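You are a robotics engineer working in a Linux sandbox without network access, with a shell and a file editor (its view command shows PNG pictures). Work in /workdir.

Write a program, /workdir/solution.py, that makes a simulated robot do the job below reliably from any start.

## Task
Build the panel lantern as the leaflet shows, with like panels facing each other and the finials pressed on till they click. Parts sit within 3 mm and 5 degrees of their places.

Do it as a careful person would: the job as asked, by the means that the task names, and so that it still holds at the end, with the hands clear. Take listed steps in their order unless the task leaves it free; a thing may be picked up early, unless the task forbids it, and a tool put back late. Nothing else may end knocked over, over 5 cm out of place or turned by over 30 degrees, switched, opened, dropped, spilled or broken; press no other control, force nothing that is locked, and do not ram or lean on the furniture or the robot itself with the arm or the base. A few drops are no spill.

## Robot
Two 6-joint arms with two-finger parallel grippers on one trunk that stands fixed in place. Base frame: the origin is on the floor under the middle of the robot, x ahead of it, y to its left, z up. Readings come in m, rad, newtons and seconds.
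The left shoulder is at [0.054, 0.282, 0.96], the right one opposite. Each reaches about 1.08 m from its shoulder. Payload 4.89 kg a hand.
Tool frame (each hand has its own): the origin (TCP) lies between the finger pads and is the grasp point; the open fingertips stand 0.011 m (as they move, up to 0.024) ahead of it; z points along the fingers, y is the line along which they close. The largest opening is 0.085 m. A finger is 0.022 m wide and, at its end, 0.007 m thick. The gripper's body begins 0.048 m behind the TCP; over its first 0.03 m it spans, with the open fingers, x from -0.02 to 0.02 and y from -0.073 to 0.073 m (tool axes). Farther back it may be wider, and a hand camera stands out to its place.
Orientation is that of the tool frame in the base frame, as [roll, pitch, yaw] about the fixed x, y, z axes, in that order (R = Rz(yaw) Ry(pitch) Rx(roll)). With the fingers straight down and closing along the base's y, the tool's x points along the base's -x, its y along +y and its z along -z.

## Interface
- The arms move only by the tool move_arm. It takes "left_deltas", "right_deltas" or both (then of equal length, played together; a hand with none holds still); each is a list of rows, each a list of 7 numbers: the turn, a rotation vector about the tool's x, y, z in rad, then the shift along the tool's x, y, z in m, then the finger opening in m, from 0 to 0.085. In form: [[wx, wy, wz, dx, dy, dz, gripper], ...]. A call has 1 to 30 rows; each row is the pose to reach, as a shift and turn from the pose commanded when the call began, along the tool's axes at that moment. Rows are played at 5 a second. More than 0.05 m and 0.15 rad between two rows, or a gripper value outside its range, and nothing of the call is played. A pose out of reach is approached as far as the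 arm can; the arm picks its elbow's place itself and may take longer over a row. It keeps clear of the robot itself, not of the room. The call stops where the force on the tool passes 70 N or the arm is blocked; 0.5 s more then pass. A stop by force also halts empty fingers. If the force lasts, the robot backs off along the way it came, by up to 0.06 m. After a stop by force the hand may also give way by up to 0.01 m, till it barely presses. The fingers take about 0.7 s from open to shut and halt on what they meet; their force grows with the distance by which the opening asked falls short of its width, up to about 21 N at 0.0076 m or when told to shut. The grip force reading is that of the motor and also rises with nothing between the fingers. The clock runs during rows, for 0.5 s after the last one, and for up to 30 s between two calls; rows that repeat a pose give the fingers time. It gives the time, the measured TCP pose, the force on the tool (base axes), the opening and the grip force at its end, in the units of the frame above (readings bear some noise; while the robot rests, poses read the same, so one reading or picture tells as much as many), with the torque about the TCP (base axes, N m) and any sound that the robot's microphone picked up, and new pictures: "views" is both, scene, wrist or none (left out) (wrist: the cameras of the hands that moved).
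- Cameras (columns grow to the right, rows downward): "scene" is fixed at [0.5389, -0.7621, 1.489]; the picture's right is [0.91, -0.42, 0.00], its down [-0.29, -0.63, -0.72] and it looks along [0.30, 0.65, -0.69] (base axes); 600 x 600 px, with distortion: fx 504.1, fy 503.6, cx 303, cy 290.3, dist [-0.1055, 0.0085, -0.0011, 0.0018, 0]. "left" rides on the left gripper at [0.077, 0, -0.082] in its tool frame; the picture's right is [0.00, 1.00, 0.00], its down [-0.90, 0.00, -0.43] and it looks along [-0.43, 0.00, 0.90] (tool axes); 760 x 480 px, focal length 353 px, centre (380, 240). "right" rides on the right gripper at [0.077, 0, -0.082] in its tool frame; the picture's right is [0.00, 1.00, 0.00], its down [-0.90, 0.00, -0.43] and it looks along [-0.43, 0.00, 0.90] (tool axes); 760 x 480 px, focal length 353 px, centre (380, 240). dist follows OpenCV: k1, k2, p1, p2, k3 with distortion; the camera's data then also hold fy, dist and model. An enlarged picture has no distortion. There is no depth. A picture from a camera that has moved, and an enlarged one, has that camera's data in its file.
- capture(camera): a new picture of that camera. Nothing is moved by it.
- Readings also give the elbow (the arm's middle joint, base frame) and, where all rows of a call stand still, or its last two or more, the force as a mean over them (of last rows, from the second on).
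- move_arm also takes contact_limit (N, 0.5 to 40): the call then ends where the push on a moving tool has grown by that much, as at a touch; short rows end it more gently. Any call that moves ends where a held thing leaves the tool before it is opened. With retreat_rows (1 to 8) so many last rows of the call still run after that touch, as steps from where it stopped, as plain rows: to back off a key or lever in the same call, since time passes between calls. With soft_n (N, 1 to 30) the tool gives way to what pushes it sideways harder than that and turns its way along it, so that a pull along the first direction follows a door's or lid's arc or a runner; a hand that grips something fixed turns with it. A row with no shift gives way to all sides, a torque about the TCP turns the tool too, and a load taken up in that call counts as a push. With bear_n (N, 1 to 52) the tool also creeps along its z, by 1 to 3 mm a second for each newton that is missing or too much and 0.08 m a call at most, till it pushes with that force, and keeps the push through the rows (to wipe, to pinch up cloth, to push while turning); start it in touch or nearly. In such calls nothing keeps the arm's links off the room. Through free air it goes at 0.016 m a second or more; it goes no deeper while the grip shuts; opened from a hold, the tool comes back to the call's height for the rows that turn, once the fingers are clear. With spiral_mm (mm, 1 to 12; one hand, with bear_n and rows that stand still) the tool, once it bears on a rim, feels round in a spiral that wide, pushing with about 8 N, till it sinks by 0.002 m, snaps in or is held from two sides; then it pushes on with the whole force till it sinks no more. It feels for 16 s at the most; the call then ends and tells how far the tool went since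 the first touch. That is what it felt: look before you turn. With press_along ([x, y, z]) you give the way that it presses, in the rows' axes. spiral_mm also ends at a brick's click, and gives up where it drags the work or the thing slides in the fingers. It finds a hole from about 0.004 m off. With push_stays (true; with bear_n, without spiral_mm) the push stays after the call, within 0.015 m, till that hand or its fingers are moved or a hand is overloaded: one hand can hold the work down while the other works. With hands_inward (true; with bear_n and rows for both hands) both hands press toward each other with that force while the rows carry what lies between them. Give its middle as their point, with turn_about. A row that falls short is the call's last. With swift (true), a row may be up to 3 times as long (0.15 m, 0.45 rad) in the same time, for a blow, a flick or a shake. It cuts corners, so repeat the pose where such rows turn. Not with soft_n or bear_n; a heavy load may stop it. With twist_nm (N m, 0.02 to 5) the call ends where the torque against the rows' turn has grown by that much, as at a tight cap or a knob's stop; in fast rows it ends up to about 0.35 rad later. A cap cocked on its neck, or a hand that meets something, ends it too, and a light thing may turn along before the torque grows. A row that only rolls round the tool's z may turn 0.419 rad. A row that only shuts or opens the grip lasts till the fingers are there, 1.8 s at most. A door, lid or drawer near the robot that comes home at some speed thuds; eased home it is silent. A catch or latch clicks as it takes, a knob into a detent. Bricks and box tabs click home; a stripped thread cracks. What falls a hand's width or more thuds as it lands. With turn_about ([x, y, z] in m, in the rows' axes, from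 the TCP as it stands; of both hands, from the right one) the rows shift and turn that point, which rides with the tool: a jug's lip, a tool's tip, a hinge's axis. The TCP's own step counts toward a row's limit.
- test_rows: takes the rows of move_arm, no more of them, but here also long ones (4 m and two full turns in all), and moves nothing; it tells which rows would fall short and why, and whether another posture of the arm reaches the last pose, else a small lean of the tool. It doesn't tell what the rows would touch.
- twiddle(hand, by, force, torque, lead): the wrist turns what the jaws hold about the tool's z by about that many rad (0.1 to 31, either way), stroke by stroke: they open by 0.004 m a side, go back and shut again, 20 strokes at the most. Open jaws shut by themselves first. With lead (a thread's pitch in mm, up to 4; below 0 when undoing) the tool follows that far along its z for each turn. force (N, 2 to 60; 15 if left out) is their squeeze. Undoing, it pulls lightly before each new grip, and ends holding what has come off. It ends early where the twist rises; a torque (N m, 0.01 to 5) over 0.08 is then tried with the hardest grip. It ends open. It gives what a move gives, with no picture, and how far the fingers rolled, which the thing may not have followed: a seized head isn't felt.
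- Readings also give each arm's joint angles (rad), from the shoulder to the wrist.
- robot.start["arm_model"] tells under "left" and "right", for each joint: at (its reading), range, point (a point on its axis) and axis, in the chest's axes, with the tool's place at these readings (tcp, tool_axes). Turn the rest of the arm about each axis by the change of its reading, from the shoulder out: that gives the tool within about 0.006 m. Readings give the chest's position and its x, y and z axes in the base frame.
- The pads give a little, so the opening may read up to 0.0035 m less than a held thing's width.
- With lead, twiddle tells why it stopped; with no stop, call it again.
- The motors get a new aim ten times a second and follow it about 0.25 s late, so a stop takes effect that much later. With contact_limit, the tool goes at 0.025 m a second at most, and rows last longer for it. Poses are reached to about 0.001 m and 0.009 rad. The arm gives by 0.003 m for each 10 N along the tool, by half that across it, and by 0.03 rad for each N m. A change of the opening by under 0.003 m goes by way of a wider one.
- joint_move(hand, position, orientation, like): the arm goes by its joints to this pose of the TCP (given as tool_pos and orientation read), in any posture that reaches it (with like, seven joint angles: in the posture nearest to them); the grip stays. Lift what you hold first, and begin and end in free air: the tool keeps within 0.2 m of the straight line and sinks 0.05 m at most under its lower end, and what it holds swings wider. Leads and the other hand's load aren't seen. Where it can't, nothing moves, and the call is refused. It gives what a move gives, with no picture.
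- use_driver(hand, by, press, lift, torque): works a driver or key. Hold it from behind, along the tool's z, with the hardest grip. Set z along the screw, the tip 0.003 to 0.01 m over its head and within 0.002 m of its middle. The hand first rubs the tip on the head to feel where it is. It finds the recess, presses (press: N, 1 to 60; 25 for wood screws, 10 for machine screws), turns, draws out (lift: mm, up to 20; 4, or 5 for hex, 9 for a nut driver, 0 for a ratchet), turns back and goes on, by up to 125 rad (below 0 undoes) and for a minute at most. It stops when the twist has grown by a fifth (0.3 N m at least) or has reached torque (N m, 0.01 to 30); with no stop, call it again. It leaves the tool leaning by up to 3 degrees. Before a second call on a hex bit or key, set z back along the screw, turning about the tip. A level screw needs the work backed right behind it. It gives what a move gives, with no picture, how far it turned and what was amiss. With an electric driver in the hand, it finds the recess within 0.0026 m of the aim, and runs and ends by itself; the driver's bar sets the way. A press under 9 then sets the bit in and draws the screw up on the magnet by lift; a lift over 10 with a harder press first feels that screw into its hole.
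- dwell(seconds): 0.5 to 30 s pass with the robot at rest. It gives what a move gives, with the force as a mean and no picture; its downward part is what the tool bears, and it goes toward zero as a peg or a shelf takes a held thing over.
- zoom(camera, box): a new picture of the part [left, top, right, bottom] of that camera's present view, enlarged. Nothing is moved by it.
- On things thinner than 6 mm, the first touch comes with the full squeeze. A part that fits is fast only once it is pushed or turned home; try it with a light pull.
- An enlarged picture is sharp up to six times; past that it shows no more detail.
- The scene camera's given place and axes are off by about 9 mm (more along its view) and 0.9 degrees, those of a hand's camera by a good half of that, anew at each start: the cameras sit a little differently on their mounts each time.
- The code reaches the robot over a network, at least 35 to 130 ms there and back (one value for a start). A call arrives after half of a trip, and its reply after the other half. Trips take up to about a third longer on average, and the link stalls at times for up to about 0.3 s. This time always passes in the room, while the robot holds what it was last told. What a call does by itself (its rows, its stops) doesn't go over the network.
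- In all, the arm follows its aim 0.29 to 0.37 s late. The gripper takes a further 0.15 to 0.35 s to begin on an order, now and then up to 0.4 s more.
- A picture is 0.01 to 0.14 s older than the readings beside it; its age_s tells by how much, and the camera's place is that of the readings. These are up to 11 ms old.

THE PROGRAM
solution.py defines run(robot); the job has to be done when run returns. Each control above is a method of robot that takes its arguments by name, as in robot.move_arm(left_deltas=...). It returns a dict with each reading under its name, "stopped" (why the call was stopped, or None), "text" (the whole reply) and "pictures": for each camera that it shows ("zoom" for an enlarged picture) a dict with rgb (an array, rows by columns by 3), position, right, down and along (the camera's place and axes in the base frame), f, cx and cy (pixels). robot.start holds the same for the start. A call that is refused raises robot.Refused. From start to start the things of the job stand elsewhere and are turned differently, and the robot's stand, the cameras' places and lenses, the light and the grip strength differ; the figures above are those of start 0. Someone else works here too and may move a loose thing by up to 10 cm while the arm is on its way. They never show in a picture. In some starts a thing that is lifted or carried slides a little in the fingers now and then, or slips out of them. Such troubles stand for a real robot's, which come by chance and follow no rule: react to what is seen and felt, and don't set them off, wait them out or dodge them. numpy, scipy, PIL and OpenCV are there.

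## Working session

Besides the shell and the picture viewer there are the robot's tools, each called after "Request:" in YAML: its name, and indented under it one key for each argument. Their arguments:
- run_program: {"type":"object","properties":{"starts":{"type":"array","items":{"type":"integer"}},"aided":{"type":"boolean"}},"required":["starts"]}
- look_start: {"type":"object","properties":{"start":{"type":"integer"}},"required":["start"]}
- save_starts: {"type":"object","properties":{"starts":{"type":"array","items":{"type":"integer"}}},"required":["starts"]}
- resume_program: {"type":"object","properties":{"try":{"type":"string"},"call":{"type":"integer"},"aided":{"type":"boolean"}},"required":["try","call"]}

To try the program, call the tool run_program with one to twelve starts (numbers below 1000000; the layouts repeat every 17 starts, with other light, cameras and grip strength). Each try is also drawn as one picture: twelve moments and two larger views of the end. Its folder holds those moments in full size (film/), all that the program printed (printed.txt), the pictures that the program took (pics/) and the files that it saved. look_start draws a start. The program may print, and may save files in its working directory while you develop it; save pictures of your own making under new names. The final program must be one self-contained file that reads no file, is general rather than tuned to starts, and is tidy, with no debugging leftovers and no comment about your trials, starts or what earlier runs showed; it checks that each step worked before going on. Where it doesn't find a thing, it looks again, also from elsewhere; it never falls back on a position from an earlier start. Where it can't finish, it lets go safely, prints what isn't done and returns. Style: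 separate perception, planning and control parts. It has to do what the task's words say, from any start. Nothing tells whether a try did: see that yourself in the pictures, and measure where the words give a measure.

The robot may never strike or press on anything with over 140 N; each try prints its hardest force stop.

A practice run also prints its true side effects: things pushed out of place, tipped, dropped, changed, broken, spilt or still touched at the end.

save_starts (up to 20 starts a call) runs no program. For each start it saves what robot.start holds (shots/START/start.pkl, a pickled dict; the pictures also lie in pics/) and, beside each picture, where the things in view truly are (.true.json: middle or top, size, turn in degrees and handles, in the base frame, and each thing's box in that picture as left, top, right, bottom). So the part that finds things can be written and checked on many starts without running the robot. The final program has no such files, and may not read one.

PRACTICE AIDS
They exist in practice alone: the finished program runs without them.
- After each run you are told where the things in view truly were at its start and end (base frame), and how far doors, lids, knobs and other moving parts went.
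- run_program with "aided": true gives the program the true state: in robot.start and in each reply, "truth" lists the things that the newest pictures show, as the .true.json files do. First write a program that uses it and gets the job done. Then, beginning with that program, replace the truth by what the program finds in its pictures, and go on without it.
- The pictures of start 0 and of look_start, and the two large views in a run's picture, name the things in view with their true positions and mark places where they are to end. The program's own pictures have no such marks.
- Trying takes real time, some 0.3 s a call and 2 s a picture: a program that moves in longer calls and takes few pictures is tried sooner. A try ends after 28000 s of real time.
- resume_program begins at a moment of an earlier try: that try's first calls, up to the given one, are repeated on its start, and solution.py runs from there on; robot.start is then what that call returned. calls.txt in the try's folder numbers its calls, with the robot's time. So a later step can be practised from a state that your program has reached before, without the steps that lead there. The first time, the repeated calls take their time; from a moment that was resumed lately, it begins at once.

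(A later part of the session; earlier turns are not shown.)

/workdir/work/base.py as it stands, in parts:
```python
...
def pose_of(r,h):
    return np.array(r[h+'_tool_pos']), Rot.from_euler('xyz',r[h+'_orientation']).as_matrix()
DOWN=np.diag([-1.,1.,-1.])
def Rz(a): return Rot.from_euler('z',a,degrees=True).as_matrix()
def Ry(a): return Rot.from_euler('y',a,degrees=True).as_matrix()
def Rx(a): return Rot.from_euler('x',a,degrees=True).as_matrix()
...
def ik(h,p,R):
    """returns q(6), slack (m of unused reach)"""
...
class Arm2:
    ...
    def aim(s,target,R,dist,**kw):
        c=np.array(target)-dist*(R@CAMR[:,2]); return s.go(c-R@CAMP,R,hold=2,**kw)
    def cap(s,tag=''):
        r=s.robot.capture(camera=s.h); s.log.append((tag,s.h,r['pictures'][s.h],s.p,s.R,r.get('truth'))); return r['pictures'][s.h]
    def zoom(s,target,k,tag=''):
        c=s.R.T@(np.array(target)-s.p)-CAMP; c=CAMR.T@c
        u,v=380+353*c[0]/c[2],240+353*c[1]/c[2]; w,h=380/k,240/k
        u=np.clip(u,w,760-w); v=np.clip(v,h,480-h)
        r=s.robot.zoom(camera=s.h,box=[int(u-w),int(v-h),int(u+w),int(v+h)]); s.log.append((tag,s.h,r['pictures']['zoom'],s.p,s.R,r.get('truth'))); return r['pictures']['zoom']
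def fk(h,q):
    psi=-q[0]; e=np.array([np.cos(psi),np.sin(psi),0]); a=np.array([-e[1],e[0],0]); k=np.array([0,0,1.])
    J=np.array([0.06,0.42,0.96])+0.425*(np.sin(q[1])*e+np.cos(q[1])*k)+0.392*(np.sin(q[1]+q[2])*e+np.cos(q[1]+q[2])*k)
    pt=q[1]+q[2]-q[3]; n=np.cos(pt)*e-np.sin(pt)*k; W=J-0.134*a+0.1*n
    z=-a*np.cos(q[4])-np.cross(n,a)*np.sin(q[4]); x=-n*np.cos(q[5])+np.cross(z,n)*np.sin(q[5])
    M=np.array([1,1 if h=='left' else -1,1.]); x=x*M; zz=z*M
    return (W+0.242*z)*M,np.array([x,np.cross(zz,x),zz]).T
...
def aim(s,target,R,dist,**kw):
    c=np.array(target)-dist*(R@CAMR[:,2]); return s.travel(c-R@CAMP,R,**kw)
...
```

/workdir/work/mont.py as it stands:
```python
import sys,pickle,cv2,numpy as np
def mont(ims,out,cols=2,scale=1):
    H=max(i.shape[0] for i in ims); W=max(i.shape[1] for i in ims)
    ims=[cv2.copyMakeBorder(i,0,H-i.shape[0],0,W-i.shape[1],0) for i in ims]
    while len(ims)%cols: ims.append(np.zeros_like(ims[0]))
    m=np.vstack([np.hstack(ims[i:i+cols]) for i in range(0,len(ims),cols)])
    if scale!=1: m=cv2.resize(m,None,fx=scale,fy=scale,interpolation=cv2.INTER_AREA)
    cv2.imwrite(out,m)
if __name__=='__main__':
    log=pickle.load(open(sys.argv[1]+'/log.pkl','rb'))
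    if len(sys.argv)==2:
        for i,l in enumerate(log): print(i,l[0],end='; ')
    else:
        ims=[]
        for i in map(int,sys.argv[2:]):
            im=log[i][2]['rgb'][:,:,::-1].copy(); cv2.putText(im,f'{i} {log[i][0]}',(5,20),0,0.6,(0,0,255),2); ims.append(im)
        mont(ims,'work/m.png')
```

```bash
cd /workdir; ls runs; cat runs/006*/printed.txt
```

```text
002_start14
003_start0
004_start0
005_start11
006_start11
006_start3
3.6 left travel [0.88 0.   1.1 ] err [-0.7 -1.   0.5] [-0.02  0.02  0.01] slack 0.088 None
4.7 [0. 0. 0.] 1 0 err [-0.1  0.2  0.4] [0. 0. 0.] q [-0.19 -0.73  0.27 -0.42 -0.13 -0.15]
5.7 [0. 0. 0.] 1 0 err [-0.1  0.2  0.3] [0. 0. 0.] q [-0.19 -0.69  0.45 -0.2  -0.13 -0.15]
6.7 [0. 0. 0.] 1 0 err [-0.1  0.2  0.3] [0. 0. 0.] q [-0.19 -0.69  0.45 -0.2  -0.13 -0.15]
7.7 [ 0.  0. -1.] 1 0 err [-0.3  0.3  0.5] [0. 0. 0.] q [-0.21 -1.42  1.24 -0.14 -0.14 -0.16]
8.7 [ 0.  0. -1.] 1 0 err [-0.2  0.1  0.2] [0. 0. 0.] q [-0.02 -0.74  0.79  0.06 -0.01 -0.01]
9.7 [ 0.  0. -1.] 1 0 err [-0.3  0.3  0.2] [0. 0. 0.] q [-0.21 -1.29  1.78  0.54 -0.14 -0.16]
10.7 [ 0.  0. -1.] 1 0 err [-0.2  0.3 -0. ] [0. 0. 0.] q [-0.26 -0.95  1.7   0.8  -0.18 -0.2 ]
11.7 [ 0.  0. -1.] 1 0 err [ 0.9  0.7 -0.5] [0. 0. 0.] q [-1.31  1.38 -1.11  0.55 -0.89 -1.  ]
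12.7 [ 0.  0. -1.] 1 0 err [ 1.   0.8 -0.4] [0. 0. 0.] q [-1.48  1.43 -1.45  0.29 -1.   -1.13]
13.7 [ 0.  0. -1.] 1 0 err [ 0.7  0.8 -0.5] [0. 0. 0.] q [-1.33  0.74  0.03  1.05 -0.9  -1.02]
14.7 [ 0.  0. -1.] 1 0 err [-0.1  0.4 -0.4] [0. 0. 0.] q [-0.43 -0.66  2.23  1.66 -0.29 -0.33]
15.7 [ 0.  0. -1.] 1 0 err [ 0.1  0.3 -0.5] [0. 0. 0.] q [-0.41  0.03  1.26  1.37 -0.28 -0.32]
16.7 [ 0.  0. -1.] 1 0 err [ 0.1  0.6 -0.6] [0. 0. 0.] q [-0.78 -0.37  2.24  2.04 -0.53 -0.59]
17.7 [ 0.   0.  -0.2] 1 0 err [-0.1  1.3 -0.4] [0. 0. 0.] q [-1.52 -2.01  4.68  2.99 -1.03 -1.17]
18.7 [ 0.   0.  -0.2] 1 0 err [-0.1  1.3 -0.1] [0. 0. 0.] q [-1.52 -2.16  4.16  2.32 -1.03 -1.17]
19.7 [ 0.   0.  -0.2] 1 0 err [-0.1  1.3 -0. ] [0. 0. 0.] q [-1.52 -2.21  3.99  2.1  -1.03 -1.17]
20.7 [ 0.   0.  -0.2] 1 0 err [-0.1  1.3  0.2] [0. 0. 0.] q [-1.52 -2.31  3.65  1.66 -1.03 -1.17]
21.7 [ 0.   0.  -0.2] 1 0 err [-0.1  1.3  0.4] [0. 0. 0.] q [-1.52 -2.4   3.3   1.22 -1.03 -1.17]
22.7 [ 0.   0.  -0.2] 1 0 err [-0.1  1.3  0.7] [0. 0. 0.] q [-1.52 -2.55  2.79  0.56 -1.03 -1.17]
23.7 [ 0.   0.  -0.2] 1 0 err [ 0.   1.6 -0.1] [0. 0. 0.] q [-1.94 -2.36  4.54  2.59 -1.31 -1.48]
24.7 [ 0.   0.  -0.2] 1 0 err [0.  1.6 0.1] [0. 0. 0.] q [-1.94 -2.46  4.2   2.15 -1.31 -1.48]
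25.9 [ 0.  0. -8.] 2 0 err [-0.4  1.5  0.4] [0. 0. 0.] q [-1.61 -3.41  5.12  2.04 -1.09 -1.23]
27.1 [ 0.  0. -8.] 2 0 err [0.2 0.6 0.7] [0. 0. 0.] q [-0.83 -0.81 -0.33 -0.97 -0.56 -0.63]
28.4 [ 0.  0. -8.] 2 0 err [0.2 1.6 0.1] [0. 0. 0.] q [-2.04 -1.91  3.26  1.78 -1.38 -1.56]
29.6 [ 0.  0. -8.] 2 0 err [0.6 1.1 0.5] [0. 0. 0.] q [-1.64 -0.51 -0.32 -0.49 -1.11 -1.25]
31.6 [ 0.  0. -4.] 2 4 err [ 0.6  1.  -0.1] [0. 0. 0.] q [-1.52  0.03  0.27  0.62 -1.03 -1.16]
33.6 [ 0.  0. -4.] 2 4 err [0.6 1.2 0.3] [0. 0. 0.] q [-1.76 -0.53  0.24  0.08 -1.19 -1.35]
35.6 [ 0.  0. -4.] 2 4 err [0.5 1.2 0.6] [0. 0. 0.] q [-1.71 -0.98  0.27 -0.35 -1.16 -1.31]
36.6 [0. 0. 0.] 1 0 err [0.5 1.2 0.6] [0. 0. 0.] q [-1.71 -0.98  0.27 -0.35 -1.16 -1.31]
37.6 [0. 0. 0.] 1 0 err [0.5 1.2 0.6] [0. 0. 0.] q [-1.71 -0.98  0.27 -0.35 -1.16 -1.31]
38.6 [0. 0. 0.] 1 0 err [0.5 1.2 0.6] [0. 0. 0.] q [-1.71 -0.98  0.27 -0.35 -1.16 -1.31]
39.6 [0.  0.2 0. ] 1 0 err [0.5 1.  0.6] [0. 0. 0.] q [-1.47 -0.7  -0.26 -0.65 -0.99 -1.12]
40.6 [0.  0.2 0. ] 1 0 err [0.5 0.8 0.6] [0. 0. 0.] q [-1.22 -0.42 -0.78 -0.94 -0.83 -0.94]
41.6 [0.  0.2 0. ] 1 0 err [ 0.2  1.4 -0.5] [0. 0. 0.] q [-1.8  -1.15  3.48  2.71 -1.22 -1.38]
42.6 [0.  0.2 0. ] 1 0 err [ 0.2  1.3 -0.5] [0. 0. 0.] q [-1.68 -1.    3.22  2.57 -1.14 -1.28]
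43.6 [0.  0.2 0. ] 1 0 err [ 0.2  1.1 -0.5] [0. 0. 0.] q [-1.43 -0.72  2.69  2.27 -0.97 -1.1 ]
44.6 [0.  0.2 0. ] 1 0 err [ 0.2  0.9 -0.5] [0. 0. 0.] q [-1.19 -0.44  2.17  1.98 -0.81 -0.91]
45.6 [0.  0.2 0. ] 1 0 err [ 0.2  0.7 -0.5] [0. 0. 0.] q [-0.95 -0.16  1.65  1.69 -0.64 -0.73]
46.6 [0.  0.2 0. ] 1 0 err [-0.3  1.3  0.8] [0. 0. 0.] q [-1.42 -3.09  3.55  0.76 -0.96 -1.09]
47.6 [0.2 0.  0. ] 1 0 err [-0.5  1.1  0.4] [0. 0. 0.] q [-1.08 -2.98  4.39  1.64 -0.73 -0.82]
48.6 [0.2 0.  0. ] 1 0 err [-0.7  1.1  0.4] [0. 0. 0.] q [-0.98 -3.43  5.22  1.99 -0.66 -0.75]
49.6 [0.2 0.  0. ] 1 0 err [-0.9  1.1  0.4] [0. 0. 0.] q [-0.87 -3.89  6.05  2.34 -0.59 -0.67]
50.6 [0.2 0.  0. ] 1 0 err [-1.1  1.1  0.4] [0. 0. 0.] q [-0.77 -4.35  6.88  2.69 -0.52 -0.59]
51.6 [0.2 0.  0. ] 1 0 err [-0.2  1.7  0.5] [0. 0. 0.] q [-1.96 -3.21  4.58  1.79 -1.33 -1.5 ]
52.6 [0.2 0.  0. ] 1 0 err [-0.1  0.7  0.1] [0. 0. 0.] q [-0.8  -1.29  2.11  0.99 -0.54 -0.61]
53.6 [0.2 0.  0. ] 1 0 err [-0.3  0.7  0.1] [0. 0. 0.] q [-0.69 -1.75  2.94  1.34 -0.47 -0.53]
54.6 [0.2 0.  0. ] 1 0 err [-0.6  0.7  0.1] [0. 0. 0.] q [-0.54 -2.44  4.19  1.86 -0.37 -0.41]
55.6 [ 0.  0. 10.] 1 0 err [-0.3  0.7 -0.4] [0. 0. 0.] q [-0.69 -1.43  3.66  2.38 -0.47 -0.53]
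56.6 [  0.   0. -10.] 1 0 err [-0.5  0.7  0.2] [0. 0. 0.] q [-0.59 -2.28  3.64  1.48 -0.4  -0.45]
57.7 [ 0.  0. 10.] 1 0 err [-0.4  0.7  0.7] [0. 0. 0.] q [-0.64 -2.4   2.53  0.26 -0.44 -0.49]
58.7 [  0.   0. -10.] 1 0 err [0.4 1.  0.3] [0. 0. 0.] q [-1.41 -0.7   0.54  0.14 -0.96 -1.08]
59.7 [ 0.  0. 10.] 1 0 err [0.  1.  0.5] [0. 0. 0.] q [-1.21 -1.76  1.93  0.41 -0.82 -0.93]
60.7 [  0.   0. -10.] 1 0 err [0.1 0.8 0.8] [0. 0. 0.] q [-1.02 -1.47  0.61 -0.65 -0.69 -0.78]
62.1 [ 0.  0. -3.] 3 0 err [0.2 1.  0.2] [0. 0. 0.] q [-1.31 -1.09  1.51  0.69 -0.89 -1.  ]
63.5 [ 0.  0. -3.] 3 0 err [0.2 1.1 0.3] [0. 0. 0.] q [-1.43 -1.3   1.64  0.64 -0.97 -1.1 ]
64.9 [ 0.  0. -3.] 3 0 err [0.1 1.1 0.2] [0. 0. 0.] q [-1.38 -1.45  2.18  1.02 -0.94 -1.06]
66.3 [ 0.  0. -3.] 3 0 err [-0.4  0.9  0.4] [0. 0. 0.] q [-0.89 -2.46  3.48  1.2  -0.6  -0.68]
67.7 [ 0.  0. -3.] 3 0 err [-0.2  0.6  0.1] [0. 0. 0.] q [-0.62 -1.36  2.25  1.02 -0.42 -0.48]
69.1 [ 0.  0. -3.] 3 0 err [-0.3  0.7  0.3] [0. 0. 0.] q [-0.69 -1.88  2.68  0.94 -0.47 -0.53]
3.6 left travel [0.88 0.   1.1 ] err [-2.2  1.8 -0.8] [-0.15  0.02  0.17] slack 0.088 None
4.6 [0. 0. 0.] 1 0 err [-0.1  0.2  0.1] [0. 0. 0.] q [-0.19 -0.59  0.8   0.25 -0.13 -0.15]
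5.7 [0. 0. 0.] 1 0 err [0.  0.2 0.1] [0. 0. 0.] q [-0.24 -0.35  0.37  0.07 -0.16 -0.19]
6.7 [0. 0. 0.] 1 0 err [0.  0.2 0.1] [0. 0. 0.] q [-0.24 -0.35  0.37  0.07 -0.16 -0.19]
7.7 [ 0.  0. -1.] 1 0 err [ 1.2 -1.4  0.2] [0. 0. 0.] q [ 1.08  5.   -9.41 -4.64  0.73  0.83]
8.7 [ 0.  0. -1.] 1 0 err [ 2.  -0.4 -0. ] [0. 0. 0.] q [-0.54  5.53 -9.78 -4.13 -0.36 -0.41]
9.7 [ 0.  0. -1.] 1 0 err [ 2.5 -1.1 -0. ] [0. 0. 0.] q [  0.05   7.82 -13.88  -6.06   0.04   0.04]
10.7 [ 0.  0. -1.] 1 0 err [ 2.  -0.6 -0.6] [0. 0. 0.] q [-0.3   6.1  -9.25 -3.09 -0.2  -0.23]
11.7 [ 0.  0. -1.] 1 0 err [ 2.1 -0.8 -0.6] [0. 0. 0.] q [ -0.1    6.64 -10.22  -3.56  -0.07  -0.08]
12.7 [ 0.  0. -1.] 1 0 err [ 1.2 -1.4  0.5] [0. 0. 0.] q [ 1.08  4.81 -9.87 -5.29  0.73  0.83]
13.7 [ 0.  0. -1.] 1 0 err [ 1.5 -1.1  0.1] [0. 0. 0.] q [ 0.57  5.27 -9.64 -4.49  0.38  0.43]
14.7 [ 0.  0. -1.] 1 0 err [ 1.2 -1.3 -0.3] [0. 0. 0.] q [ 0.96  5.02 -8.18 -3.36  0.65  0.74]
15.7 [ 0.  0. -1.] 1 0 err [ 1.2 -1.3  0.7] [0. 0. 0.] q [ 0.96  4.53 -9.89 -5.57  0.65  0.74]
16.7 [ 0.  0. -1.] 1 0 err [ 1.3 -1.1  0.4] [0. 0. 0.] q [ 0.67  4.61 -9.25 -4.78  0.45  0.51]
17.7 [ 0.   0.  -0.2] 1 0 err [ 1.3 -1.1  0.7] [0. 0. 0.] q [ 0.67  4.46 -9.76 -5.44  0.45  0.51]
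18.7 [ 0.   0.  -0.2] 1 0 err [ 2.7 -1.4  1. ] [0. 0. 0.] q [  0.32   8.18 -17.15  -9.04   0.21   0.24]
19.7 [ 0.   0.  -0.2] 1 0 err [ 2.1 -0.5  0.2] [0. 0. 0.] q [ -0.47   5.75 -10.72  -4.87  -0.32  -0.36]
20.7 [ 0.   0.  -0.2] 1 0 err [ 2.1 -0.5  0.4] [0. 0. 0.] q [ -0.47   5.65 -11.06  -5.31  -0.32  -0.36]
21.7 [ 0.   0.  -0.2] 1 0 err [ 2.1 -0.5  0.6] [0. 0. 0.] q [ -0.47   5.55 -11.4   -5.75  -0.32  -0.36]
22.7 [ 0.   0.  -0.2] 1 0 err [ 2.2 -0.5  0.8] [0. 0. 0.] q [ -0.52   5.69 -12.17  -6.37  -0.35  -0.4 ]
23.7 [ 0.   0.  -0.2] 1 0 err [ 2.2 -0.5  1. ] [0. 0. 0.] q [ -0.52   5.59 -12.5   -6.81  -0.35  -0.4 ]
24.7 [ 0.   0.  -0.2] 1 0 err [ 2.1 -0.5  1.2] [0. 0. 0.] q [ -0.47   5.24 -12.41  -7.07  -0.32  -0.36]
25.9 [ 0.  0. -8.] 2 0 err [ 2.8 -1.3  1.4] [0. 0. 0.] q [  0.14   7.89 -17.72  -9.86   0.1    0.11]
27.1 [ 0.  0. -8.] 2 0 err [ 2.7 -1.1  2.7] [0. 0. 0.] q [ -0.05   6.44 -18.57 -12.12  -0.03  -0.04]
28.3 [ 0.  0. -8.] 2 0 err [ 2.9 -2.6  1.1] [0. 0. 0.] q [  1.66   9.88 -20.72 -11.19   1.13   1.27]
29.5 [ 0.  0. -8.] 2 0 err [ 3.3 -2.1 -0. ] [0. 0. 0.] q [  0.86  10.66 -19.29  -8.81   0.58   0.65]
31.5 [ 0.  0. -4.] 2 4 err [ 3.3 -1.9  1.1] [0. 0. 0.] q [  0.61   9.56 -20.23 -10.79   0.42   0.47]
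33.5 [ 0.  0. -4.] 2 4 err [ 3.3 -2.1  1.6] [0. 0. 0.] q [  0.86   9.42 -21.34 -12.1    0.58   0.65]
35.5 [ 0.  0. -4.] 2 4 err [ 2.5 -1.   1.6] [0. 0. 0.] q [ -0.07   5.94 -15.01  -9.06  -0.04  -0.05]
36.5 [0. 0. 0.] 1 0 err [ 2.5 -1.   1.6] [0. 0. 0.] q [ -0.07   5.94 -15.01  -9.06  -0.04  -0.05]
37.5 [0. 0. 0.] 1 0 err [ 2.5 -1.   1.6] [0. 0. 0.] q [ -0.07   5.94 -15.01  -9.06  -0.04  -0.05]
38.5 [0. 0. 0.] 1 0 err [ 2.5 -1.   1.6] [0. 0. 0.] q [ -0.07   5.94 -15.01  -9.06  -0.04  -0.05]
39.5 [0.  0.2 0. ] 1 0 err [ 1.9 -0.3  0.7] [0. 0. 0.] q [-0.61  4.23 -9.51 -5.15 -0.41 -0.46]
40.5 [0.  0.2 0. ] 1 0 err [ 3.2 -0.8  1.6] [0. 0. 0.] q [ -0.66   7.26 -17.39  -9.99  -0.45  -0.51]
41.6 [0.  0.2 0. ] 1 0 err [ 2.9 -1.1  1.6] [0. 0. 0.] q [ -0.15   6.99 -16.92  -9.9   -0.1   -0.11]
42.6 [0.  0.2 0. ] 1 0 err [ 1.7 -1.2  1.6] [0. 0. 0.] q [  0.59   4.37 -12.19  -7.95   0.4    0.45]
43.6 [0.  0.2 0. ] 1 0 err [ 1.9 -1.3  1.3] [0. 0. 0.] q [  0.61   5.18 -12.88  -7.82   0.41   0.46]
44.6 [0.  0.2 0. ] 1 0 err [ 1.9 -1.5  1.4] [0. 0. 0.] q [  0.85   5.39 -13.52  -8.31   0.58   0.65]
45.6 [0.  0.2 0. ] 1 0 err [ 1.9 -1.7  1.4] [0. 0. 0.] q [  1.09   5.67 -14.04  -8.6    0.74   0.84]
46.6 [0.  0.2 0. ] 1 0 err [ 1.9 -1.8  0.3] [0. 0. 0.] q [  1.22   6.61 -12.84  -6.49   0.82   0.93]
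47.6 [0.2 0.  0. ] 1 0 err [ 1.7 -1.7  0.4] [0. 0. 0.] q [  1.2    5.94 -11.89  -6.21   0.81   0.92]
48.6 [0.2 0.  0. ] 1 0 err [ 1.5 -1.8  0.4] [0. 0. 0.] q [  1.42   5.63 -11.33  -6.01   0.96   1.09]
49.6 [0.2 0.  0. ] 1 0 err [ 1.3 -1.8  0.4] [0. 0. 0.] q [  1.52   5.17 -10.52  -5.66   1.03   1.16]
50.6 [0.2 0.  0. ] 1 0 err [ 1.1 -1.8  0.4] [0. 0. 0.] q [ 1.62  4.72 -9.7  -5.32  1.1   1.24]
51.6 [0.2 0.  0. ] 1 0 err [ 1.5 -1.3  1.2] [0. 0. 0.] q [  0.81   4.35 -11.12  -6.93   0.55   0.62]
52.6 [0.2 0.  0. ] 1 0 err [ 1.2 -1.4  1.2] [0. 0. 0.] q [  1.09   3.81 -10.14  -6.56   0.74   0.83]
53.6 [0.2 0.  0. ] 1 0 err [ 1.  -1.4  1.2] [0. 0. 0.] q [ 1.19  3.35 -9.32 -6.21  0.81  0.91]
54.6 [0.2 0.  0. ] 1 0 err [ 1.8 -0.8  1.1] [0. 0. 0.] q [  0.06   4.43 -10.95  -6.54   0.04   0.04]
55.6 [ 0.  0. 10.] 1 0 err [ 0.9 -1.5  1.6] [0.   0.   0.06] q [  1.57   3.31 -10.29  -7.52   1.74   1.97]
56.6 [  0.   0. -10.] 1 0 err [ 0.9 -1.4  0.9] [ 0.   -0.06  0.  ] q [ 1.33  3.31 -7.81 -3.78  1.19  0.74]
57.6 [ 0.  0. 10.] 1 0 err [ 0.8 -1.5  2.3] [ 0.   -0.06  0.  ] q [ 1.5   2.36 -9.73 -6.69  1.31  0.87]
58.6 [  0.   0. -10.] 1 0 err [ 0.5 -0.4  2. ] [ 0.   -0.06  0.  ] q [ 0.32  0.2  -5.02 -3.89  0.5  -0.03]
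59.6 [ 0.  0. 10.] 1 0 err [ 0.1 -1.9  2.2] [ 0.   -0.06  0.  ] q [ 2.34  1.37 -7.72 -5.84  1.88  1.52]
60.6 [  0.   0. -10.] 1 0 err [ 0.6 -0.   2.5] [ 0.   -0.06  0.  ] q [-0.22 -0.5  -5.06 -4.52  0.14 -0.44]
62.0 [ 0.  0. -3.] 3 0 err [ 1.9 -1.8  1.5] [ 0.   -0.06  0.  ] q [  1.31   5.69 -13.73  -7.33   1.17   0.72]
63.4 [ 0.  0. -3.] 3 0 err [ 1.9 -1.7  1.9] [ 0.   -0.06  0.  ] q [  1.18   5.2  -13.93  -7.98   1.09   0.63]
64.8 [ 0.  0. -3.] 3 0 err [ 1.8 -1.6  2. ] [ 0.   -0.06  0.  ] q [  1.11   4.71 -13.32  -7.85   1.04   0.58]
66.2 [ 0.  0. -3.] 3 0 err [ 1.7 -0.   1.2] [ 0.   -0.06  0.  ] q [-0.78  2.86 -7.75 -3.73 -0.24 -0.87]
67.7 [ 0.  0. -3.] 3 0 err [ 1.5 -1.7  1. ] [ 0.   -0.06  0.  ] q [  1.39   4.87 -11.    -5.43   1.23   0.78]
69.1 [ 0.  0. -3.] 3 0 err [ 1.8 -1.3  1.6] [ 0.   -0.06  0.  ] q [  0.75   4.48 -11.88  -6.56   0.8    0.3 ]
```

```bash
cd /workdir; grep -n -B1 -A3 ' 130.7 ' runs/005_start11/calls.txt; cat >> work/base.py <<'E'
UP=np.array([0,0,1.])
class Arm3(Arm2):
    """tracks the commanded pose"""
    def __init__(s,robot,h,log):
        super().__init__(robot,h,log); s.cp,s.cR=s.p.copy(),s.R.copy(); s.P=np.eye(3)*0.25; s.PR=0.25; s.g=min(0.085,max(0,robot.start[h+'_gripper_width']))
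    def play(s,poses,g=None,quiet=False,**kw):
        g=s.g if g is None else g
        while poses:
            part,poses=poses[:30],poses[30:]
            rows=[[float(v) for v in list(Rot.from_matrix(s.cR.T@b).as_rotvec())+list(s.cR.T@(a-s.cp))+[g]] for a,b in part]
            r=s.robot.move_arm(**{s.h+'_deltas':rows},views='none',**kw); s.p,s.R=pose_of(r,s.h); s.last=r; s.g=g
            p0,R0=s.cp,s.cR; F=np.array(r[s.h+'_wrist_force'])
            if r['stopped']:
                path=[(p0,R0)]+part; best=None
                for (a,A),(b,Bm) in zip(path,path[1:]):
                    d=b-a; t=np.clip((s.p-a)@d/max(d@d,1e-12),0,1); e=np.linalg.norm(a+t*d-s.p)
                    if best is None or e<best[0]: best=(e,a+t*d,A@Rot.from_rotvec(t*Rot.from_matrix(A.T@Bm).as_rotvec()).as_matrix(),d)
                s.cp,s.cR=best[1],best[2]; d=best[3]/max(np.linalg.norm(best[3]),1e-9); s.P+=np.outer(d,d); poses=[]
            else:
                s.cp,s.cR=part[-1]
            e=s.p-s.cp; w=Rot.from_matrix(s.R@s.cR.T).as_rotvec()
            if not quiet: print('%.1f'%r['t'],s.h[0],np.round(s.cp,4),'e',np.round(e*1000,1),np.round(np.degrees(w),2),'F',r[s.h+'_wrist_force'],'T',r[s.h+'_ft_torque'],'w',r[s.h+'_gripper_width'],'sl %.3f'%ik(s.h,s.cp,s.cR)[1],(r['stopped'] or '')[:60],[l for l in r['text'].split('\n') if not l.startswith(('left','right','chest','t:','stopped'))] or '')
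            if np.linalg.norm(F)<2.5 and not r['stopped'] and 'bear_n' not in kw:
                if np.linalg.norm(s.cp-p0)>0.002:
                    s.P+=np.eye(3)*0.002; K=s.P@np.linalg.inv(s.P+np.eye(3)*0.25); s.cp=s.cp+K@e; s.P=(np.eye(3)-K)@s.P
                if Rot.from_matrix(R0.T@s.cR).magnitude()>0.02:
                    k=s.PR/(s.PR+0.25); s.cR=Rot.from_rotvec(k*w).as_matrix()@s.cR; s.PR*=1-k
        return r
    def go(s,p,R=None,g=None,step=0.04,rstep=0.13,hold=0,**kw):
        p=np.array(p,float); R=s.cR if R is None else R
        d=p-s.cp; w=Rot.from_matrix(s.cR.T@R).as_rotvec()
        n=int(max(1,np.ceil(np.linalg.norm(d)/step),np.ceil(np.linalg.norm(w)/rstep)))
        P=[(s.cp+d*k/n,s.cR@Rot.from_rotvec(w*k/n).as_matrix()) for k in range(1,n+1)]
        return s.play(P+[P[-1]]*hold,g,**kw)
    def by(s,d,**kw): return s.go(s.cp+np.array(d),**kw)
    def grip(s,g): return s.go(s.cp,g=g)
    def travel(s,p,R,g=None,hold=1):
        q0,_=ik(s.h,s.cp,s.cR); q1,sl=ik(s.h,p,R)
        if sl<0.001 or abs(q1[5])>3.04: raise RuntimeError(('UNREACHABLE',s.h,p,sl,q1))
        n=2
        while True:
            P=[fk(s.h,q0+(q1-q0)*t) for t in np.linspace(0,1,n+1)]
            if max(max(np.linalg.norm(a[0]-b[0])/0.045,Rot.from_matrix(a[1].T@b[1]).magnitude()/0.14) for a,b in zip(P,P[1:]))<1: break
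            n+=1
        return s.play(P[1:]+[P[-1]]*hold,g)
E
cat work/base.py > solution.py; cat >> solution.py <<'E'
def run(robot):
    log=[]
    L=Arm3(robot,'left',log); R=Arm3(robot,'right',log); L.g=0
    np.set_printoptions(suppress=True)
    try: go(robot,L,R)
    finally: pickle.dump(log,open('log.pkl','wb'))
B=np.array([0.918,0,0.778])
def tip_to(L,target,tip,**kw):
    return L.go(target-L.R@tip,**kw)
def post_in(L,S,tip):
    for k in range(8):
        o=np.array([[0,0],[0,0],[.6,0],[-.6,0],[0,.6],[0,-.6],[.6,.6],[-.6,-.6]][k]+[0])/1000
        tip_to(L,S+o+0.0025*UP,tip)
        r=tip_to(L,S+o-0.005*UP,tip,step=0.0015,contact_limit=2)
        if not r['stopped']: break
    L.by(-0.018*UP,step=0.004,contact_limit=6)
    L.grip(0.04); L.by(-0.03*L.cR[:,2]); L.by(0.1*UP)
def go(robot,L,R):
    T=Ry(-50)@DOWN; off=0.125*UP-0.005*T[:,2]; tip=T.T@-off
    post_in(L,B+[-0.058,-0.058,0],tip)
    P=np.array([0.769+0.065*3,0.3,0.754])
    L.travel(P+off-0.05*T[:,2]+0.06*UP,T,g=0.04); L.go(P+off-0.05*T[:,2]); L.go(P+off,step=0.02); L.grip(0); tip=L.R.T@(P-L.p); tip[1]=0
    L.by(0.025*UP,step=0.01); L.go(P+off+0.19*UP); S=B+[-0.058,0.058,0]
    L.go(S+off+0.165*UP,T); post_in(L,S,tip)
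    L.travel([0.75,0.3,1.05],T,g=0.025)
    R.aim(B+0.12*UP,Rz(30)@Ry(-10)@DOWN,0.23); R.cap('posts')
    # side panel, blue, x=0.9
    for X,sy in ((0.9,-1),(0.965,1)):
        T=Rx(-40)@Rz(-90)@DOWN; C=np.array([X,0.19,0.871]); off=-0.004*UP-0.006*T[:,2]
        R.aim(B+[0,sy*0.058,0.125],Rz(75)@Ry(-35)@DOWN,0.30 if sy<0 else 0.38)
        L.travel(C+off-0.06*T[:,2]+0.03*UP,T,g=0.025); L.go(C+off,step=0.02); L.cap('pregrip'); L.grip(0); L.cap('grip')
        bot=L.R.T@(C-0.119*UP-L.p); bot[1]=0
        L.by(0.03*UP,step=0.01); L.by(0.15*UP)
        T=Rz(90)@T; M=B+[0,sy*0.058,0.12]
        L.travel(M+0.035*UP-T@bot,T)
        G=Ry(5)  # far corner low
        L.go(M+0.008*UP+[-0.0015,0,0]-G@T@bot,G@T,hold=1); L.cap('hover'); R.zoom(M+0.01*UP,2.2,'hover')
        for k in range(6):
            o=np.array([0,[0,0,.7,-.7,1.4,-1.4][k]/1000,0])
            tip_to(L,M+0.007*UP+[-0.0015,0,0]+o,bot)
            r=tip_to(L,M-0.000*UP+[-0.0015,0,0]+o,bot,step=0.001,contact_limit=1.5)
            if not r['stopped']: break
        R.zoom(M+0.01*UP,2.2,'first')
        for k in range(6):
            o=np.array([0,[0,0,.7,-.7,1.4,-1.4][k]/1000,0])
            tip_to(L,M-0.002*UP+[0.0015,0,0]+o,bot)
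            r=tip_to(L,M-0.009*UP+[0.0015,0,0]+o,bot,step=0.001,contact_limit=1.5)
            if not r['stopped']: break
        R.zoom(M+0.01*UP,2.2,'second')
        L.go(M-0.02*UP-T@bot,T,step=0.004,contact_limit=4)
        L.go(M-0.121*UP-T@bot,T,step=0.005,contact_limit=4); R.cap('down')
        L.grip(0.02); L.by(-0.05*L.cR[:,2]); L.by(0.08*UP); R.cap('done')
E
```

```text
77-77 129.7 s move_arm
78:78 130.7 s move_arm
79-79 132.2 s move_arm
80-80 133.7 s move_arm
81-81 134.7 s move_arm
```

Request:
resume_program:
  try: "005_start11"
  call: 78

```text
start 11: the program crashed; ended at 205 s after 48 calls; force stops 0; side effects: none; picture: runs/007_start11/film.png
truly, at the start (base frame, m): battery candle middle [0.728, 0.165, 0.773], turned 179.0 degrees; opal chimney middle [0.783, -0.402, 0.789], turned 144.0 degrees; grooved post middle [0.769, 0.3, 0.835], turned -90.0 degrees; grooved post middle [0.834, 0.3, 0.835], turned -90.0 degrees; grooved post middle [0.899, 0.3, 0.835], turned -90.0 degrees; grooved post middle [0.964, 0.3, 0.835], turned -90.0 degrees; fabric panel middle [0.9, 0.19, 0.811], turned -90.0 degrees; fabric panel middle [0.768, 0.19, 0.811], turned -90.0 degrees; fabric panel middle [0.965, 0.19, 0.811], turned -90.0 degrees; fabric panel middle [0.835, 0.19, 0.811], turned -90.0 degrees; crown frame middle [0.914, -0.2, 0.769], turned -90.0 degrees; opal diffuser middle [0.953, -0.425, 0.763], turned -20.0 degrees; finial middle [0.687, -0.198, 0.752], turned 103.0 degrees; finial middle [0.792, -0.182, 0.764], turned -22.0 degrees; finial middle [0.701, -0.124, 0.752], turned 104.0 degrees; finial middle [0.729, -0.041, 0.764], turned -91.0 degrees
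truly, at the end (base frame, m): opal chimney middle [0.92, 0.0, 0.815], turned 143.0 degrees; grooved post middle [0.977, -0.058, 0.839], turned -90.0 degrees; grooved post middle [0.977, 0.058, 0.839], turned -90.0 degrees; grooved post middle [0.861, -0.058, 0.839], turned -90.0 degrees; grooved post middle [0.861, 0.058, 0.839], turned -90.0 degrees; fabric panel middle [0.918, -0.058, 0.837], turned 0.0 degrees; fabric panel middle [0.768, 0.19, 0.812], turned -90.0 degrees; fabric panel middle [0.965, 0.19, 0.811], turned -90.0 degrees; fabric panel middle [0.835, 0.19, 0.811], turned -90.0 degrees; crown frame middle [0.914, -0.2, 0.769], turned -90.0 degrees; opal diffuser middle [0.953, -0.425, 0.763], turned -20.0 degrees; finial middle [0.687, -0.198, 0.752], turned 103.0 degrees; finial middle [0.792, -0.182, 0.764], turned -22.0 degrees; finial middle [0.701, -0.124, 0.752], turned 104.0 degrees; finial middle [0.729, -0.041, 0.764], turned -91.0 degrees; lantern base middle [0.919, 0.0, 0.769], turned -90.0 degrees
 0.18 -0.11] F [0.4, 0.1, -0.2] T [0.01, 0.02, 0.02] w 0.0024 sl 0.031  
185.4 l [ 0.922  -0.058   1.0261] e [ 0.4  0.4 -1.1] [ 0.22  0.11 -0.06] F [0.6, 0.3, -1.4] T [0.02, 0.0, -0.01] w 0.0024 sl 0.017  
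186.7 l [ 0.9222 -0.0585  1.0251] e [ 0.4 -0.1 -1.1] [ 0.16  0.08 -0.04] F [0.9, -0.6, 0.1] T [0.01, -0.04, -0.02] w 0.0024 sl 0.016  
189.1 l [ 0.9222 -0.0585  1.0181] e [ 0.6 -0.   0.6] [0.16 0.08 0.07] F [-0.1, -0.3, -0.6] T [0.01, 0.0, -0.05] w 0.0024 sl 0.018  
190.2 l [ 0.9252 -0.0584  1.0161] e [ 0.7 -0.5 -0.9] [ 0.21  0.19 -0.01] F [-0.3, 0.1, -0.7] T [-0.01, -0.01, 0.0] w 0.0024 sl 0.016  
192.5 l [ 0.9255 -0.0586  1.009 ] e [ 0.2 -0.1  0.1] [ 0.21  0.08 -0.01] F [0.0, 0.5, 0.9] T [0.05, 0.0, -0.05] w 0.0024 sl 0.018  
194.4 l [ 0.913  -0.058   0.9981] e [ 0.2 -0.4 -0.4] [ 0.2   0.01 -0.04] F [0.2, 0.3, 0.1] T [0.04, 0.03, 0.0] w 0.0024 sl 0.044  
199.4 l [ 0.913  -0.058   0.8971] e [0.1 0.5 1.2] [ 0.16  0.01 -0.02] F [-0.2, -0.5, 2.4] T [-0.04, 0.0, 0.01] w 0.0024 sl 0.059  
201.0 l [ 0.913  -0.058   0.8972] e [0.4 0.5 0. ] [ 0.16  0.01 -0.02] F [-0.8, 0.2, 1.1] T [-0.03, 0.0, 0.02] w 0.0198 sl 0.059  
202.2 l [ 0.8809 -0.058   0.9355] e [-0.1  0.6 -0.9] [ 0.16 -0.11  0.04] F [0.2, -0.1, -0.6] T [-0.02, -0.02, 0.03] w 0.0198 sl 0.082  
203.6 l [ 0.8809 -0.0579  1.0154] e [ 0.   1.  -0.2] [ 0.16  0.01 -0.07] F [-0.4, -0.3, 0.3] T [-0.02, -0.01, 0.01] w 0.0198 sl 0.067  
205.1 r [ 0.8609 -0.1551  1.067 ] e [-1.  -0.7  0.4] [ 0.1  -0.1  -0.19] F [0.3, 0.3, -0.5] T [0.0, -0.01, 0.0] w 0.0754 sl 0.092  
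Traceback (most recent call last):
  File "solution.py", line 152, in run
    try: go(robot,L,R)
         ~~^^^^^^^^^^^
  File "solution.py", line 178, in go
    L.travel(C+off-0.06*T[:,2]+0.03*UP,T,g=0.025); L.go(C+off,step=0.02); L.cap('pregrip'); L.grip(0); L.cap('grip')
    ~~~~~~~~^^^^^^^^^^^^^^^^^^^^^^^^^^^^^^^^^^^^^
  File "solution.py", line 141, in travel
    if sl<0.001 or abs(q1[5])>3.04: raise RuntimeError(('UNREACHABLE',s.h,p,sl,q1))
                                    ^^^^^^^^^^^^^^^^^^^^^^^^^^^^^^^^^^^^^^^^^^^^^^^
RuntimeError: ('UNREACHABLE', 'left', array([0.965     , 0.23242398, 0.94755893]), np.float64(0.0003331988541579456), array([-0.11315108,  1.31815332,  0.05716828,  1.28086101,  0.87801846,
       -1.71806423]))
```

```bash
cd /workdir; d=$(ls -d runs/* | tail -1); echo $d; head -c 9000 $d/printed.txt | cut -c1-220; python3 work/mont.py $d
```

```text
runs/007_start11
130.9 l [ 0.8566 -0.0581  0.9087] e [ 0.5  0.1 -0. ] [0.07 0.   0.09] F [-0.3, -0.3, -0.2] T [-0.02, 0.02, 0.04] w 0.018 sl 0.120  
132.9 l [ 0.8566 -0.0583  0.9012] e [0.9 0.6 0.7] [-0.12  0.06 -0.08] F [-0.4, -0.3, -0.8] T [-0.03, 0.06, -0.03] w 0.018 sl 0.121  
134.7 l [ 0.8571 -0.058   0.8836] e [-0.2  0.1  2.2] [ 0.   -0.23 -0.  ] F [-1.0, 0.0, 4.7] T [0.04, 0.0, 0.04] w 0.018 sl 0.121  
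136.7 l [ 0.8571 -0.058   0.8836] e [-0.1  0.1  2.2] [ 0.   -0.11 -0.01] F [0.4, 0.5, -0.4] T [-0.02, 0.0, 0.05] w 0.04 sl 0.121  
137.7 l [ 0.8342 -0.0581  0.9029] e [ 0.5  0.3 -0.1] [ 0.   -0.23 -0.07] F [-0.3, 0.4, -0.2] T [0.0, 0.01, -0.01] w 0.04 sl 0.139  
139.1 l [ 0.8343 -0.058   1.0029] e [-0.1 -0.2  0.3] [ 0.   -0.11 -0.01] F [-0.5, 0.0, 0.4] T [0.02, -0.01, -0.02] w 0.04 sl 0.127  
141.9 l [0.9219 0.3    0.9744] e [-1.5 -1.5  1.1] [-0.02 -0.19  0.07] F [0.1, 0.0, 0.7] T [-0.01, 0.04, 0.01] w 0.04 sl 0.200  
143.2 l [0.9219 0.3    0.9144] e [-0.6  0.   0.8] [-0.02 -0.19  0.07] F [0.1, -0.5, 0.3] T [-0.02, 0.01, 0.0] w 0.04 sl 0.207  
144.6 l [0.9602 0.3    0.8822] e [-0.8  0.1  0.4] [ 0.06 -0.13  0.16] F [-0.5, 0.5, 0.0] T [-0.03, 0.02, 0.04] w 0.04 sl 0.169  
146.2 l [0.96   0.3    0.8823] e [-0.6  0.2  0.4] [-0.02 -0.13  0.07] F [-0.2, -0.5, -0.8] T [0.0, -0.03, -0.01] w 0.0183 sl 0.169  
147.6 l [0.96   0.3    0.9073] e [0.4 0.4 0.5] [ 0.06 -0.13  0.16] F [-0.2, 0.2, 0.3] T [-0.01, 0.02, -0.02] w 0.0183 sl 0.169  
149.4 l [0.9602 0.3    1.0722] e [0.5 0.1 0.7] [ 0.06 -0.13  0.16] F [0.8, 0.7, -1.4] T [-0.01, 0.01, -0.04] w 0.0183 sl 0.141  
151.6 l [0.8562 0.058  1.0712] e [-0.2 -1.2 -0.6] [ 0.32 -0.02 -0.  ] F [-0.7, -0.3, -0.3] T [0.03, 0.02, 0.0] w 0.0183 sl 0.158  
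153.4 l [0.8557 0.0573 0.9092] e [ 0.6  0.4 -0.1] [ 0.32 -0.02 -0.  ] F [0.4, 0.5, -1.1] T [0.0, -0.01, 0.01] w 0.0183 sl 0.186  
155.2 l [0.8557 0.0573 0.9017] e [ 0.7  0.3 -0.4] [ 0.32 -0.02 -0.  ] F [0.1, 0.0, -0.1] T [-0.03, 0.01, -0.04] w 0.0183 sl 0.186  
157.0 l [0.8557 0.0573 0.8837] e [0.6 0.4 2.7] [ 0.24 -0.19 -0.03] F [-0.1, 1.2, 4.5] T [-0.02, 0.05, -0.01] w 0.0183 sl 0.186  
158.8 l [0.8557 0.0573 0.8837] e [0.6 0.3 2.7] [ 0.24 -0.08 -0.03] F [0.3, -0.9, -0.7] T [0.0, 0.0, -0.05] w 0.0396 sl 0.186  
159.8 l [0.8328 0.0573 0.9029] e [ 0.7 -0.2 -0.1] [ 0.24 -0.19 -0.03] F [-0.2, 0.4, 0.7] T [0.05, 0.01, 0.02] w 0.0396 sl 0.206  
161.2 l [0.8328 0.0573 1.0029] e [ 0.1  0.4 -0.6] [ 0.32 -0.02 -0.  ] F [-0.2, 0.1, 0.4] T [0.03, 0.01, -0.01] w 0.0396 sl 0.194  
163.7 l [0.75 0.3  1.05] e [ 1.  -0.3  1.5] [ 0.02  0.1  -0.07] F [-0.4, -0.1, 0.0] T [0.01, -0.01, -0.02] w 0.0254 sl 0.349  
166.6 r [ 0.8803 -0.0218  1.0178] e [ 0.1 -0.8 -0.2] [0.21 0.49 0.07] F [0.7, 0.1, 0.1] T [0.01, 0.0, 0.0] w 0.0754 sl 0.006  
169.1 r [ 0.8789 -0.2039  1.0277] e [ 0.1 -0.8  0. ] [-0.07 -0.3  -0.13] F [-0.7, -0.3, 0.2] T [0.0, 0.03, -0.04] w 0.0754 sl 0.095  
173.2 l [0.9    0.2324 0.9476] e [0.3 0.1 0.3] [ 0.18 -0.07  0.07] F [-0.1, -0.6, -0.3] T [0.02, -0.01, 0.02] w 0.0254 sl 0.064  
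175.0 l [0.9    0.1939 0.8716] e [-0.2  0.7  0.5] [ 0.09 -0.03  0.04] F [0.3, 0.3, 0.9] T [-0.01, 0.0, 0.04] w 0.0254 sl 0.077  
176.8 l [0.9    0.1939 0.8716] e [-0.3  0.7  0.5] [0.09 0.02 0.05] F [-0.7, -0.9, 0.1] T [0.01, 0.08, 0.01] w 0.0024 sl 0.078  
178.5 l [0.9    0.1939 0.9016] e [-0.1  0.7  0.7] [ 0.09 -0.03  0.04] F [0.7, 0.3, 0.2] T [0.02, 0.0, 0.03] w 0.0024 sl 0.073  
180.1 l [0.9    0.194  1.0517] e [-0.3 -0.7  0.6] [ 0.09 -0.03  0.04] F [-0.8, 0.5, 0.1] T [0.01, 0.0, 0.0] w 0.0024 sl 0.032  
184.2 l [ 0.913  -0.058   1.0531] e [-0.2 -0.  -0.4] [-0.02  0.18 -0.11] F [0.4, 0.1, -0.2] T [0.01, 0.02, 0.02] w 0.0024 sl 0.031  
185.4 l [ 0.922  -0.058   1.0261] e [ 0.4  0.4 -1.1] [ 0.22  0.11 -0.06] F [0.6, 0.3, -1.4] T [0.02, 0.0, -0.01] w 0.0024 sl 0.017  
186.7 l [ 0.9222 -0.0585  1.0251] e [ 0.4 -0.1 -1.1] [ 0.16  0.08 -0.04] F [0.9, -0.6, 0.1] T [0.01, -0.04, -0.02] w 0.0024 sl 0.016  
189.1 l [ 0.9222 -0.0585  1.0181] e [ 0.6 -0.   0.6] [0.16 0.08 0.07] F [-0.1, -0.3, -0.6] T [0.01, 0.0, -0.05] w 0.0024 sl 0.018  
190.2 l [ 0.9252 -0.0584  1.0161] e [ 0.7 -0.5 -0.9] [ 0.21  0.19 -0.01] F [-0.3, 0.1, -0.7] T [-0.01, -0.01, 0.0] w 0.0024 sl 0.016  
192.5 l [ 0.9255 -0.0586  1.009 ] e [ 0.2 -0.1  0.1] [ 0.21  0.08 -0.01] F [0.0, 0.5, 0.9] T [0.05, 0.0, -0.05] w 0.0024 sl 0.018  
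194.4 l [ 0.913  -0.058   0.9981] e [ 0.2 -0.4 -0.4] [ 0.2   0.01 -0.04] F [0.2, 0.3, 0.1] T [0.04, 0.03, 0.0] w 0.0024 sl 0.044  
199.4 l [ 0.913  -0.058   0.8971] e [0.1 0.5 1.2] [ 0.16  0.01 -0.02] F [-0.2, -0.5, 2.4] T [-0.04, 0.0, 0.01] w 0.0024 sl 0.059  
201.0 l [ 0.913  -0.058   0.8972] e [0.4 0.5 0. ] [ 0.16  0.01 -0.02] F [-0.8, 0.2, 1.1] T [-0.03, 0.0, 0.02] w 0.0198 sl 0.059  
202.2 l [ 0.8809 -0.058   0.9355] e [-0.1  0.6 -0.9] [ 0.16 -0.11  0.04] F [0.2, -0.1, -0.6] T [-0.02, -0.02, 0.03] w 0.0198 sl 0.082  
203.6 l [ 0.8809 -0.0579  1.0154] e [ 0.   1.  -0.2] [ 0.16  0.01 -0.07] F [-0.4, -0.3, 0.3] T [-0.02, -0.01, 0.01] w 0.0198 sl 0.067  
205.1 r [ 0.8609 -0.1551  1.067 ] e [-1.  -0.7  0.4] [ 0.1  -0.1  -0.19] F [0.3, 0.3, -0.5] T [0.0, -0.01, 0.0] w 0.0754 sl 0.092  
Traceback (most recent call last):
  File "solution.py", line 152, in run
    try: go(robot,L,R)
         ~~^^^^^^^^^^^
  File "solution.py", line 178, in go
    L.travel(C+off-0.06*T[:,2]+0.03*UP,T,g=0.025); L.go(C+off,step=0.02); L.cap('pregrip'); L.grip(0); L.cap('grip')
    ~~~~~~~~^^^^^^^^^^^^^^^^^^^^^^^^^^^^^^^^^^^^^
  File "solution.py", line 141, in travel
    if sl<0.001 or abs(q1[5])>3.04: raise RuntimeError(('UNREACHABLE',s.h,p,sl,q1))
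                                    ^^^^^^^^^^^^^^^^^^^^^^^^^^^^^^^^^^^^^^^^^^^^^^^
RuntimeError: ('UNREACHABLE', 'left', array([0.965     , 0.23242398, 0.94755893]), np.float64(0.0003331988541579456), array([-0.11315108,  1.31815332,  0.05716828,  1.28086101,  0.87801846,
       -1.71806423]))
0 posts; 1 pregrip; 2 grip; 3 hover; 4 hover; 5 first; 6 second; 7 down; 8 done; 
```

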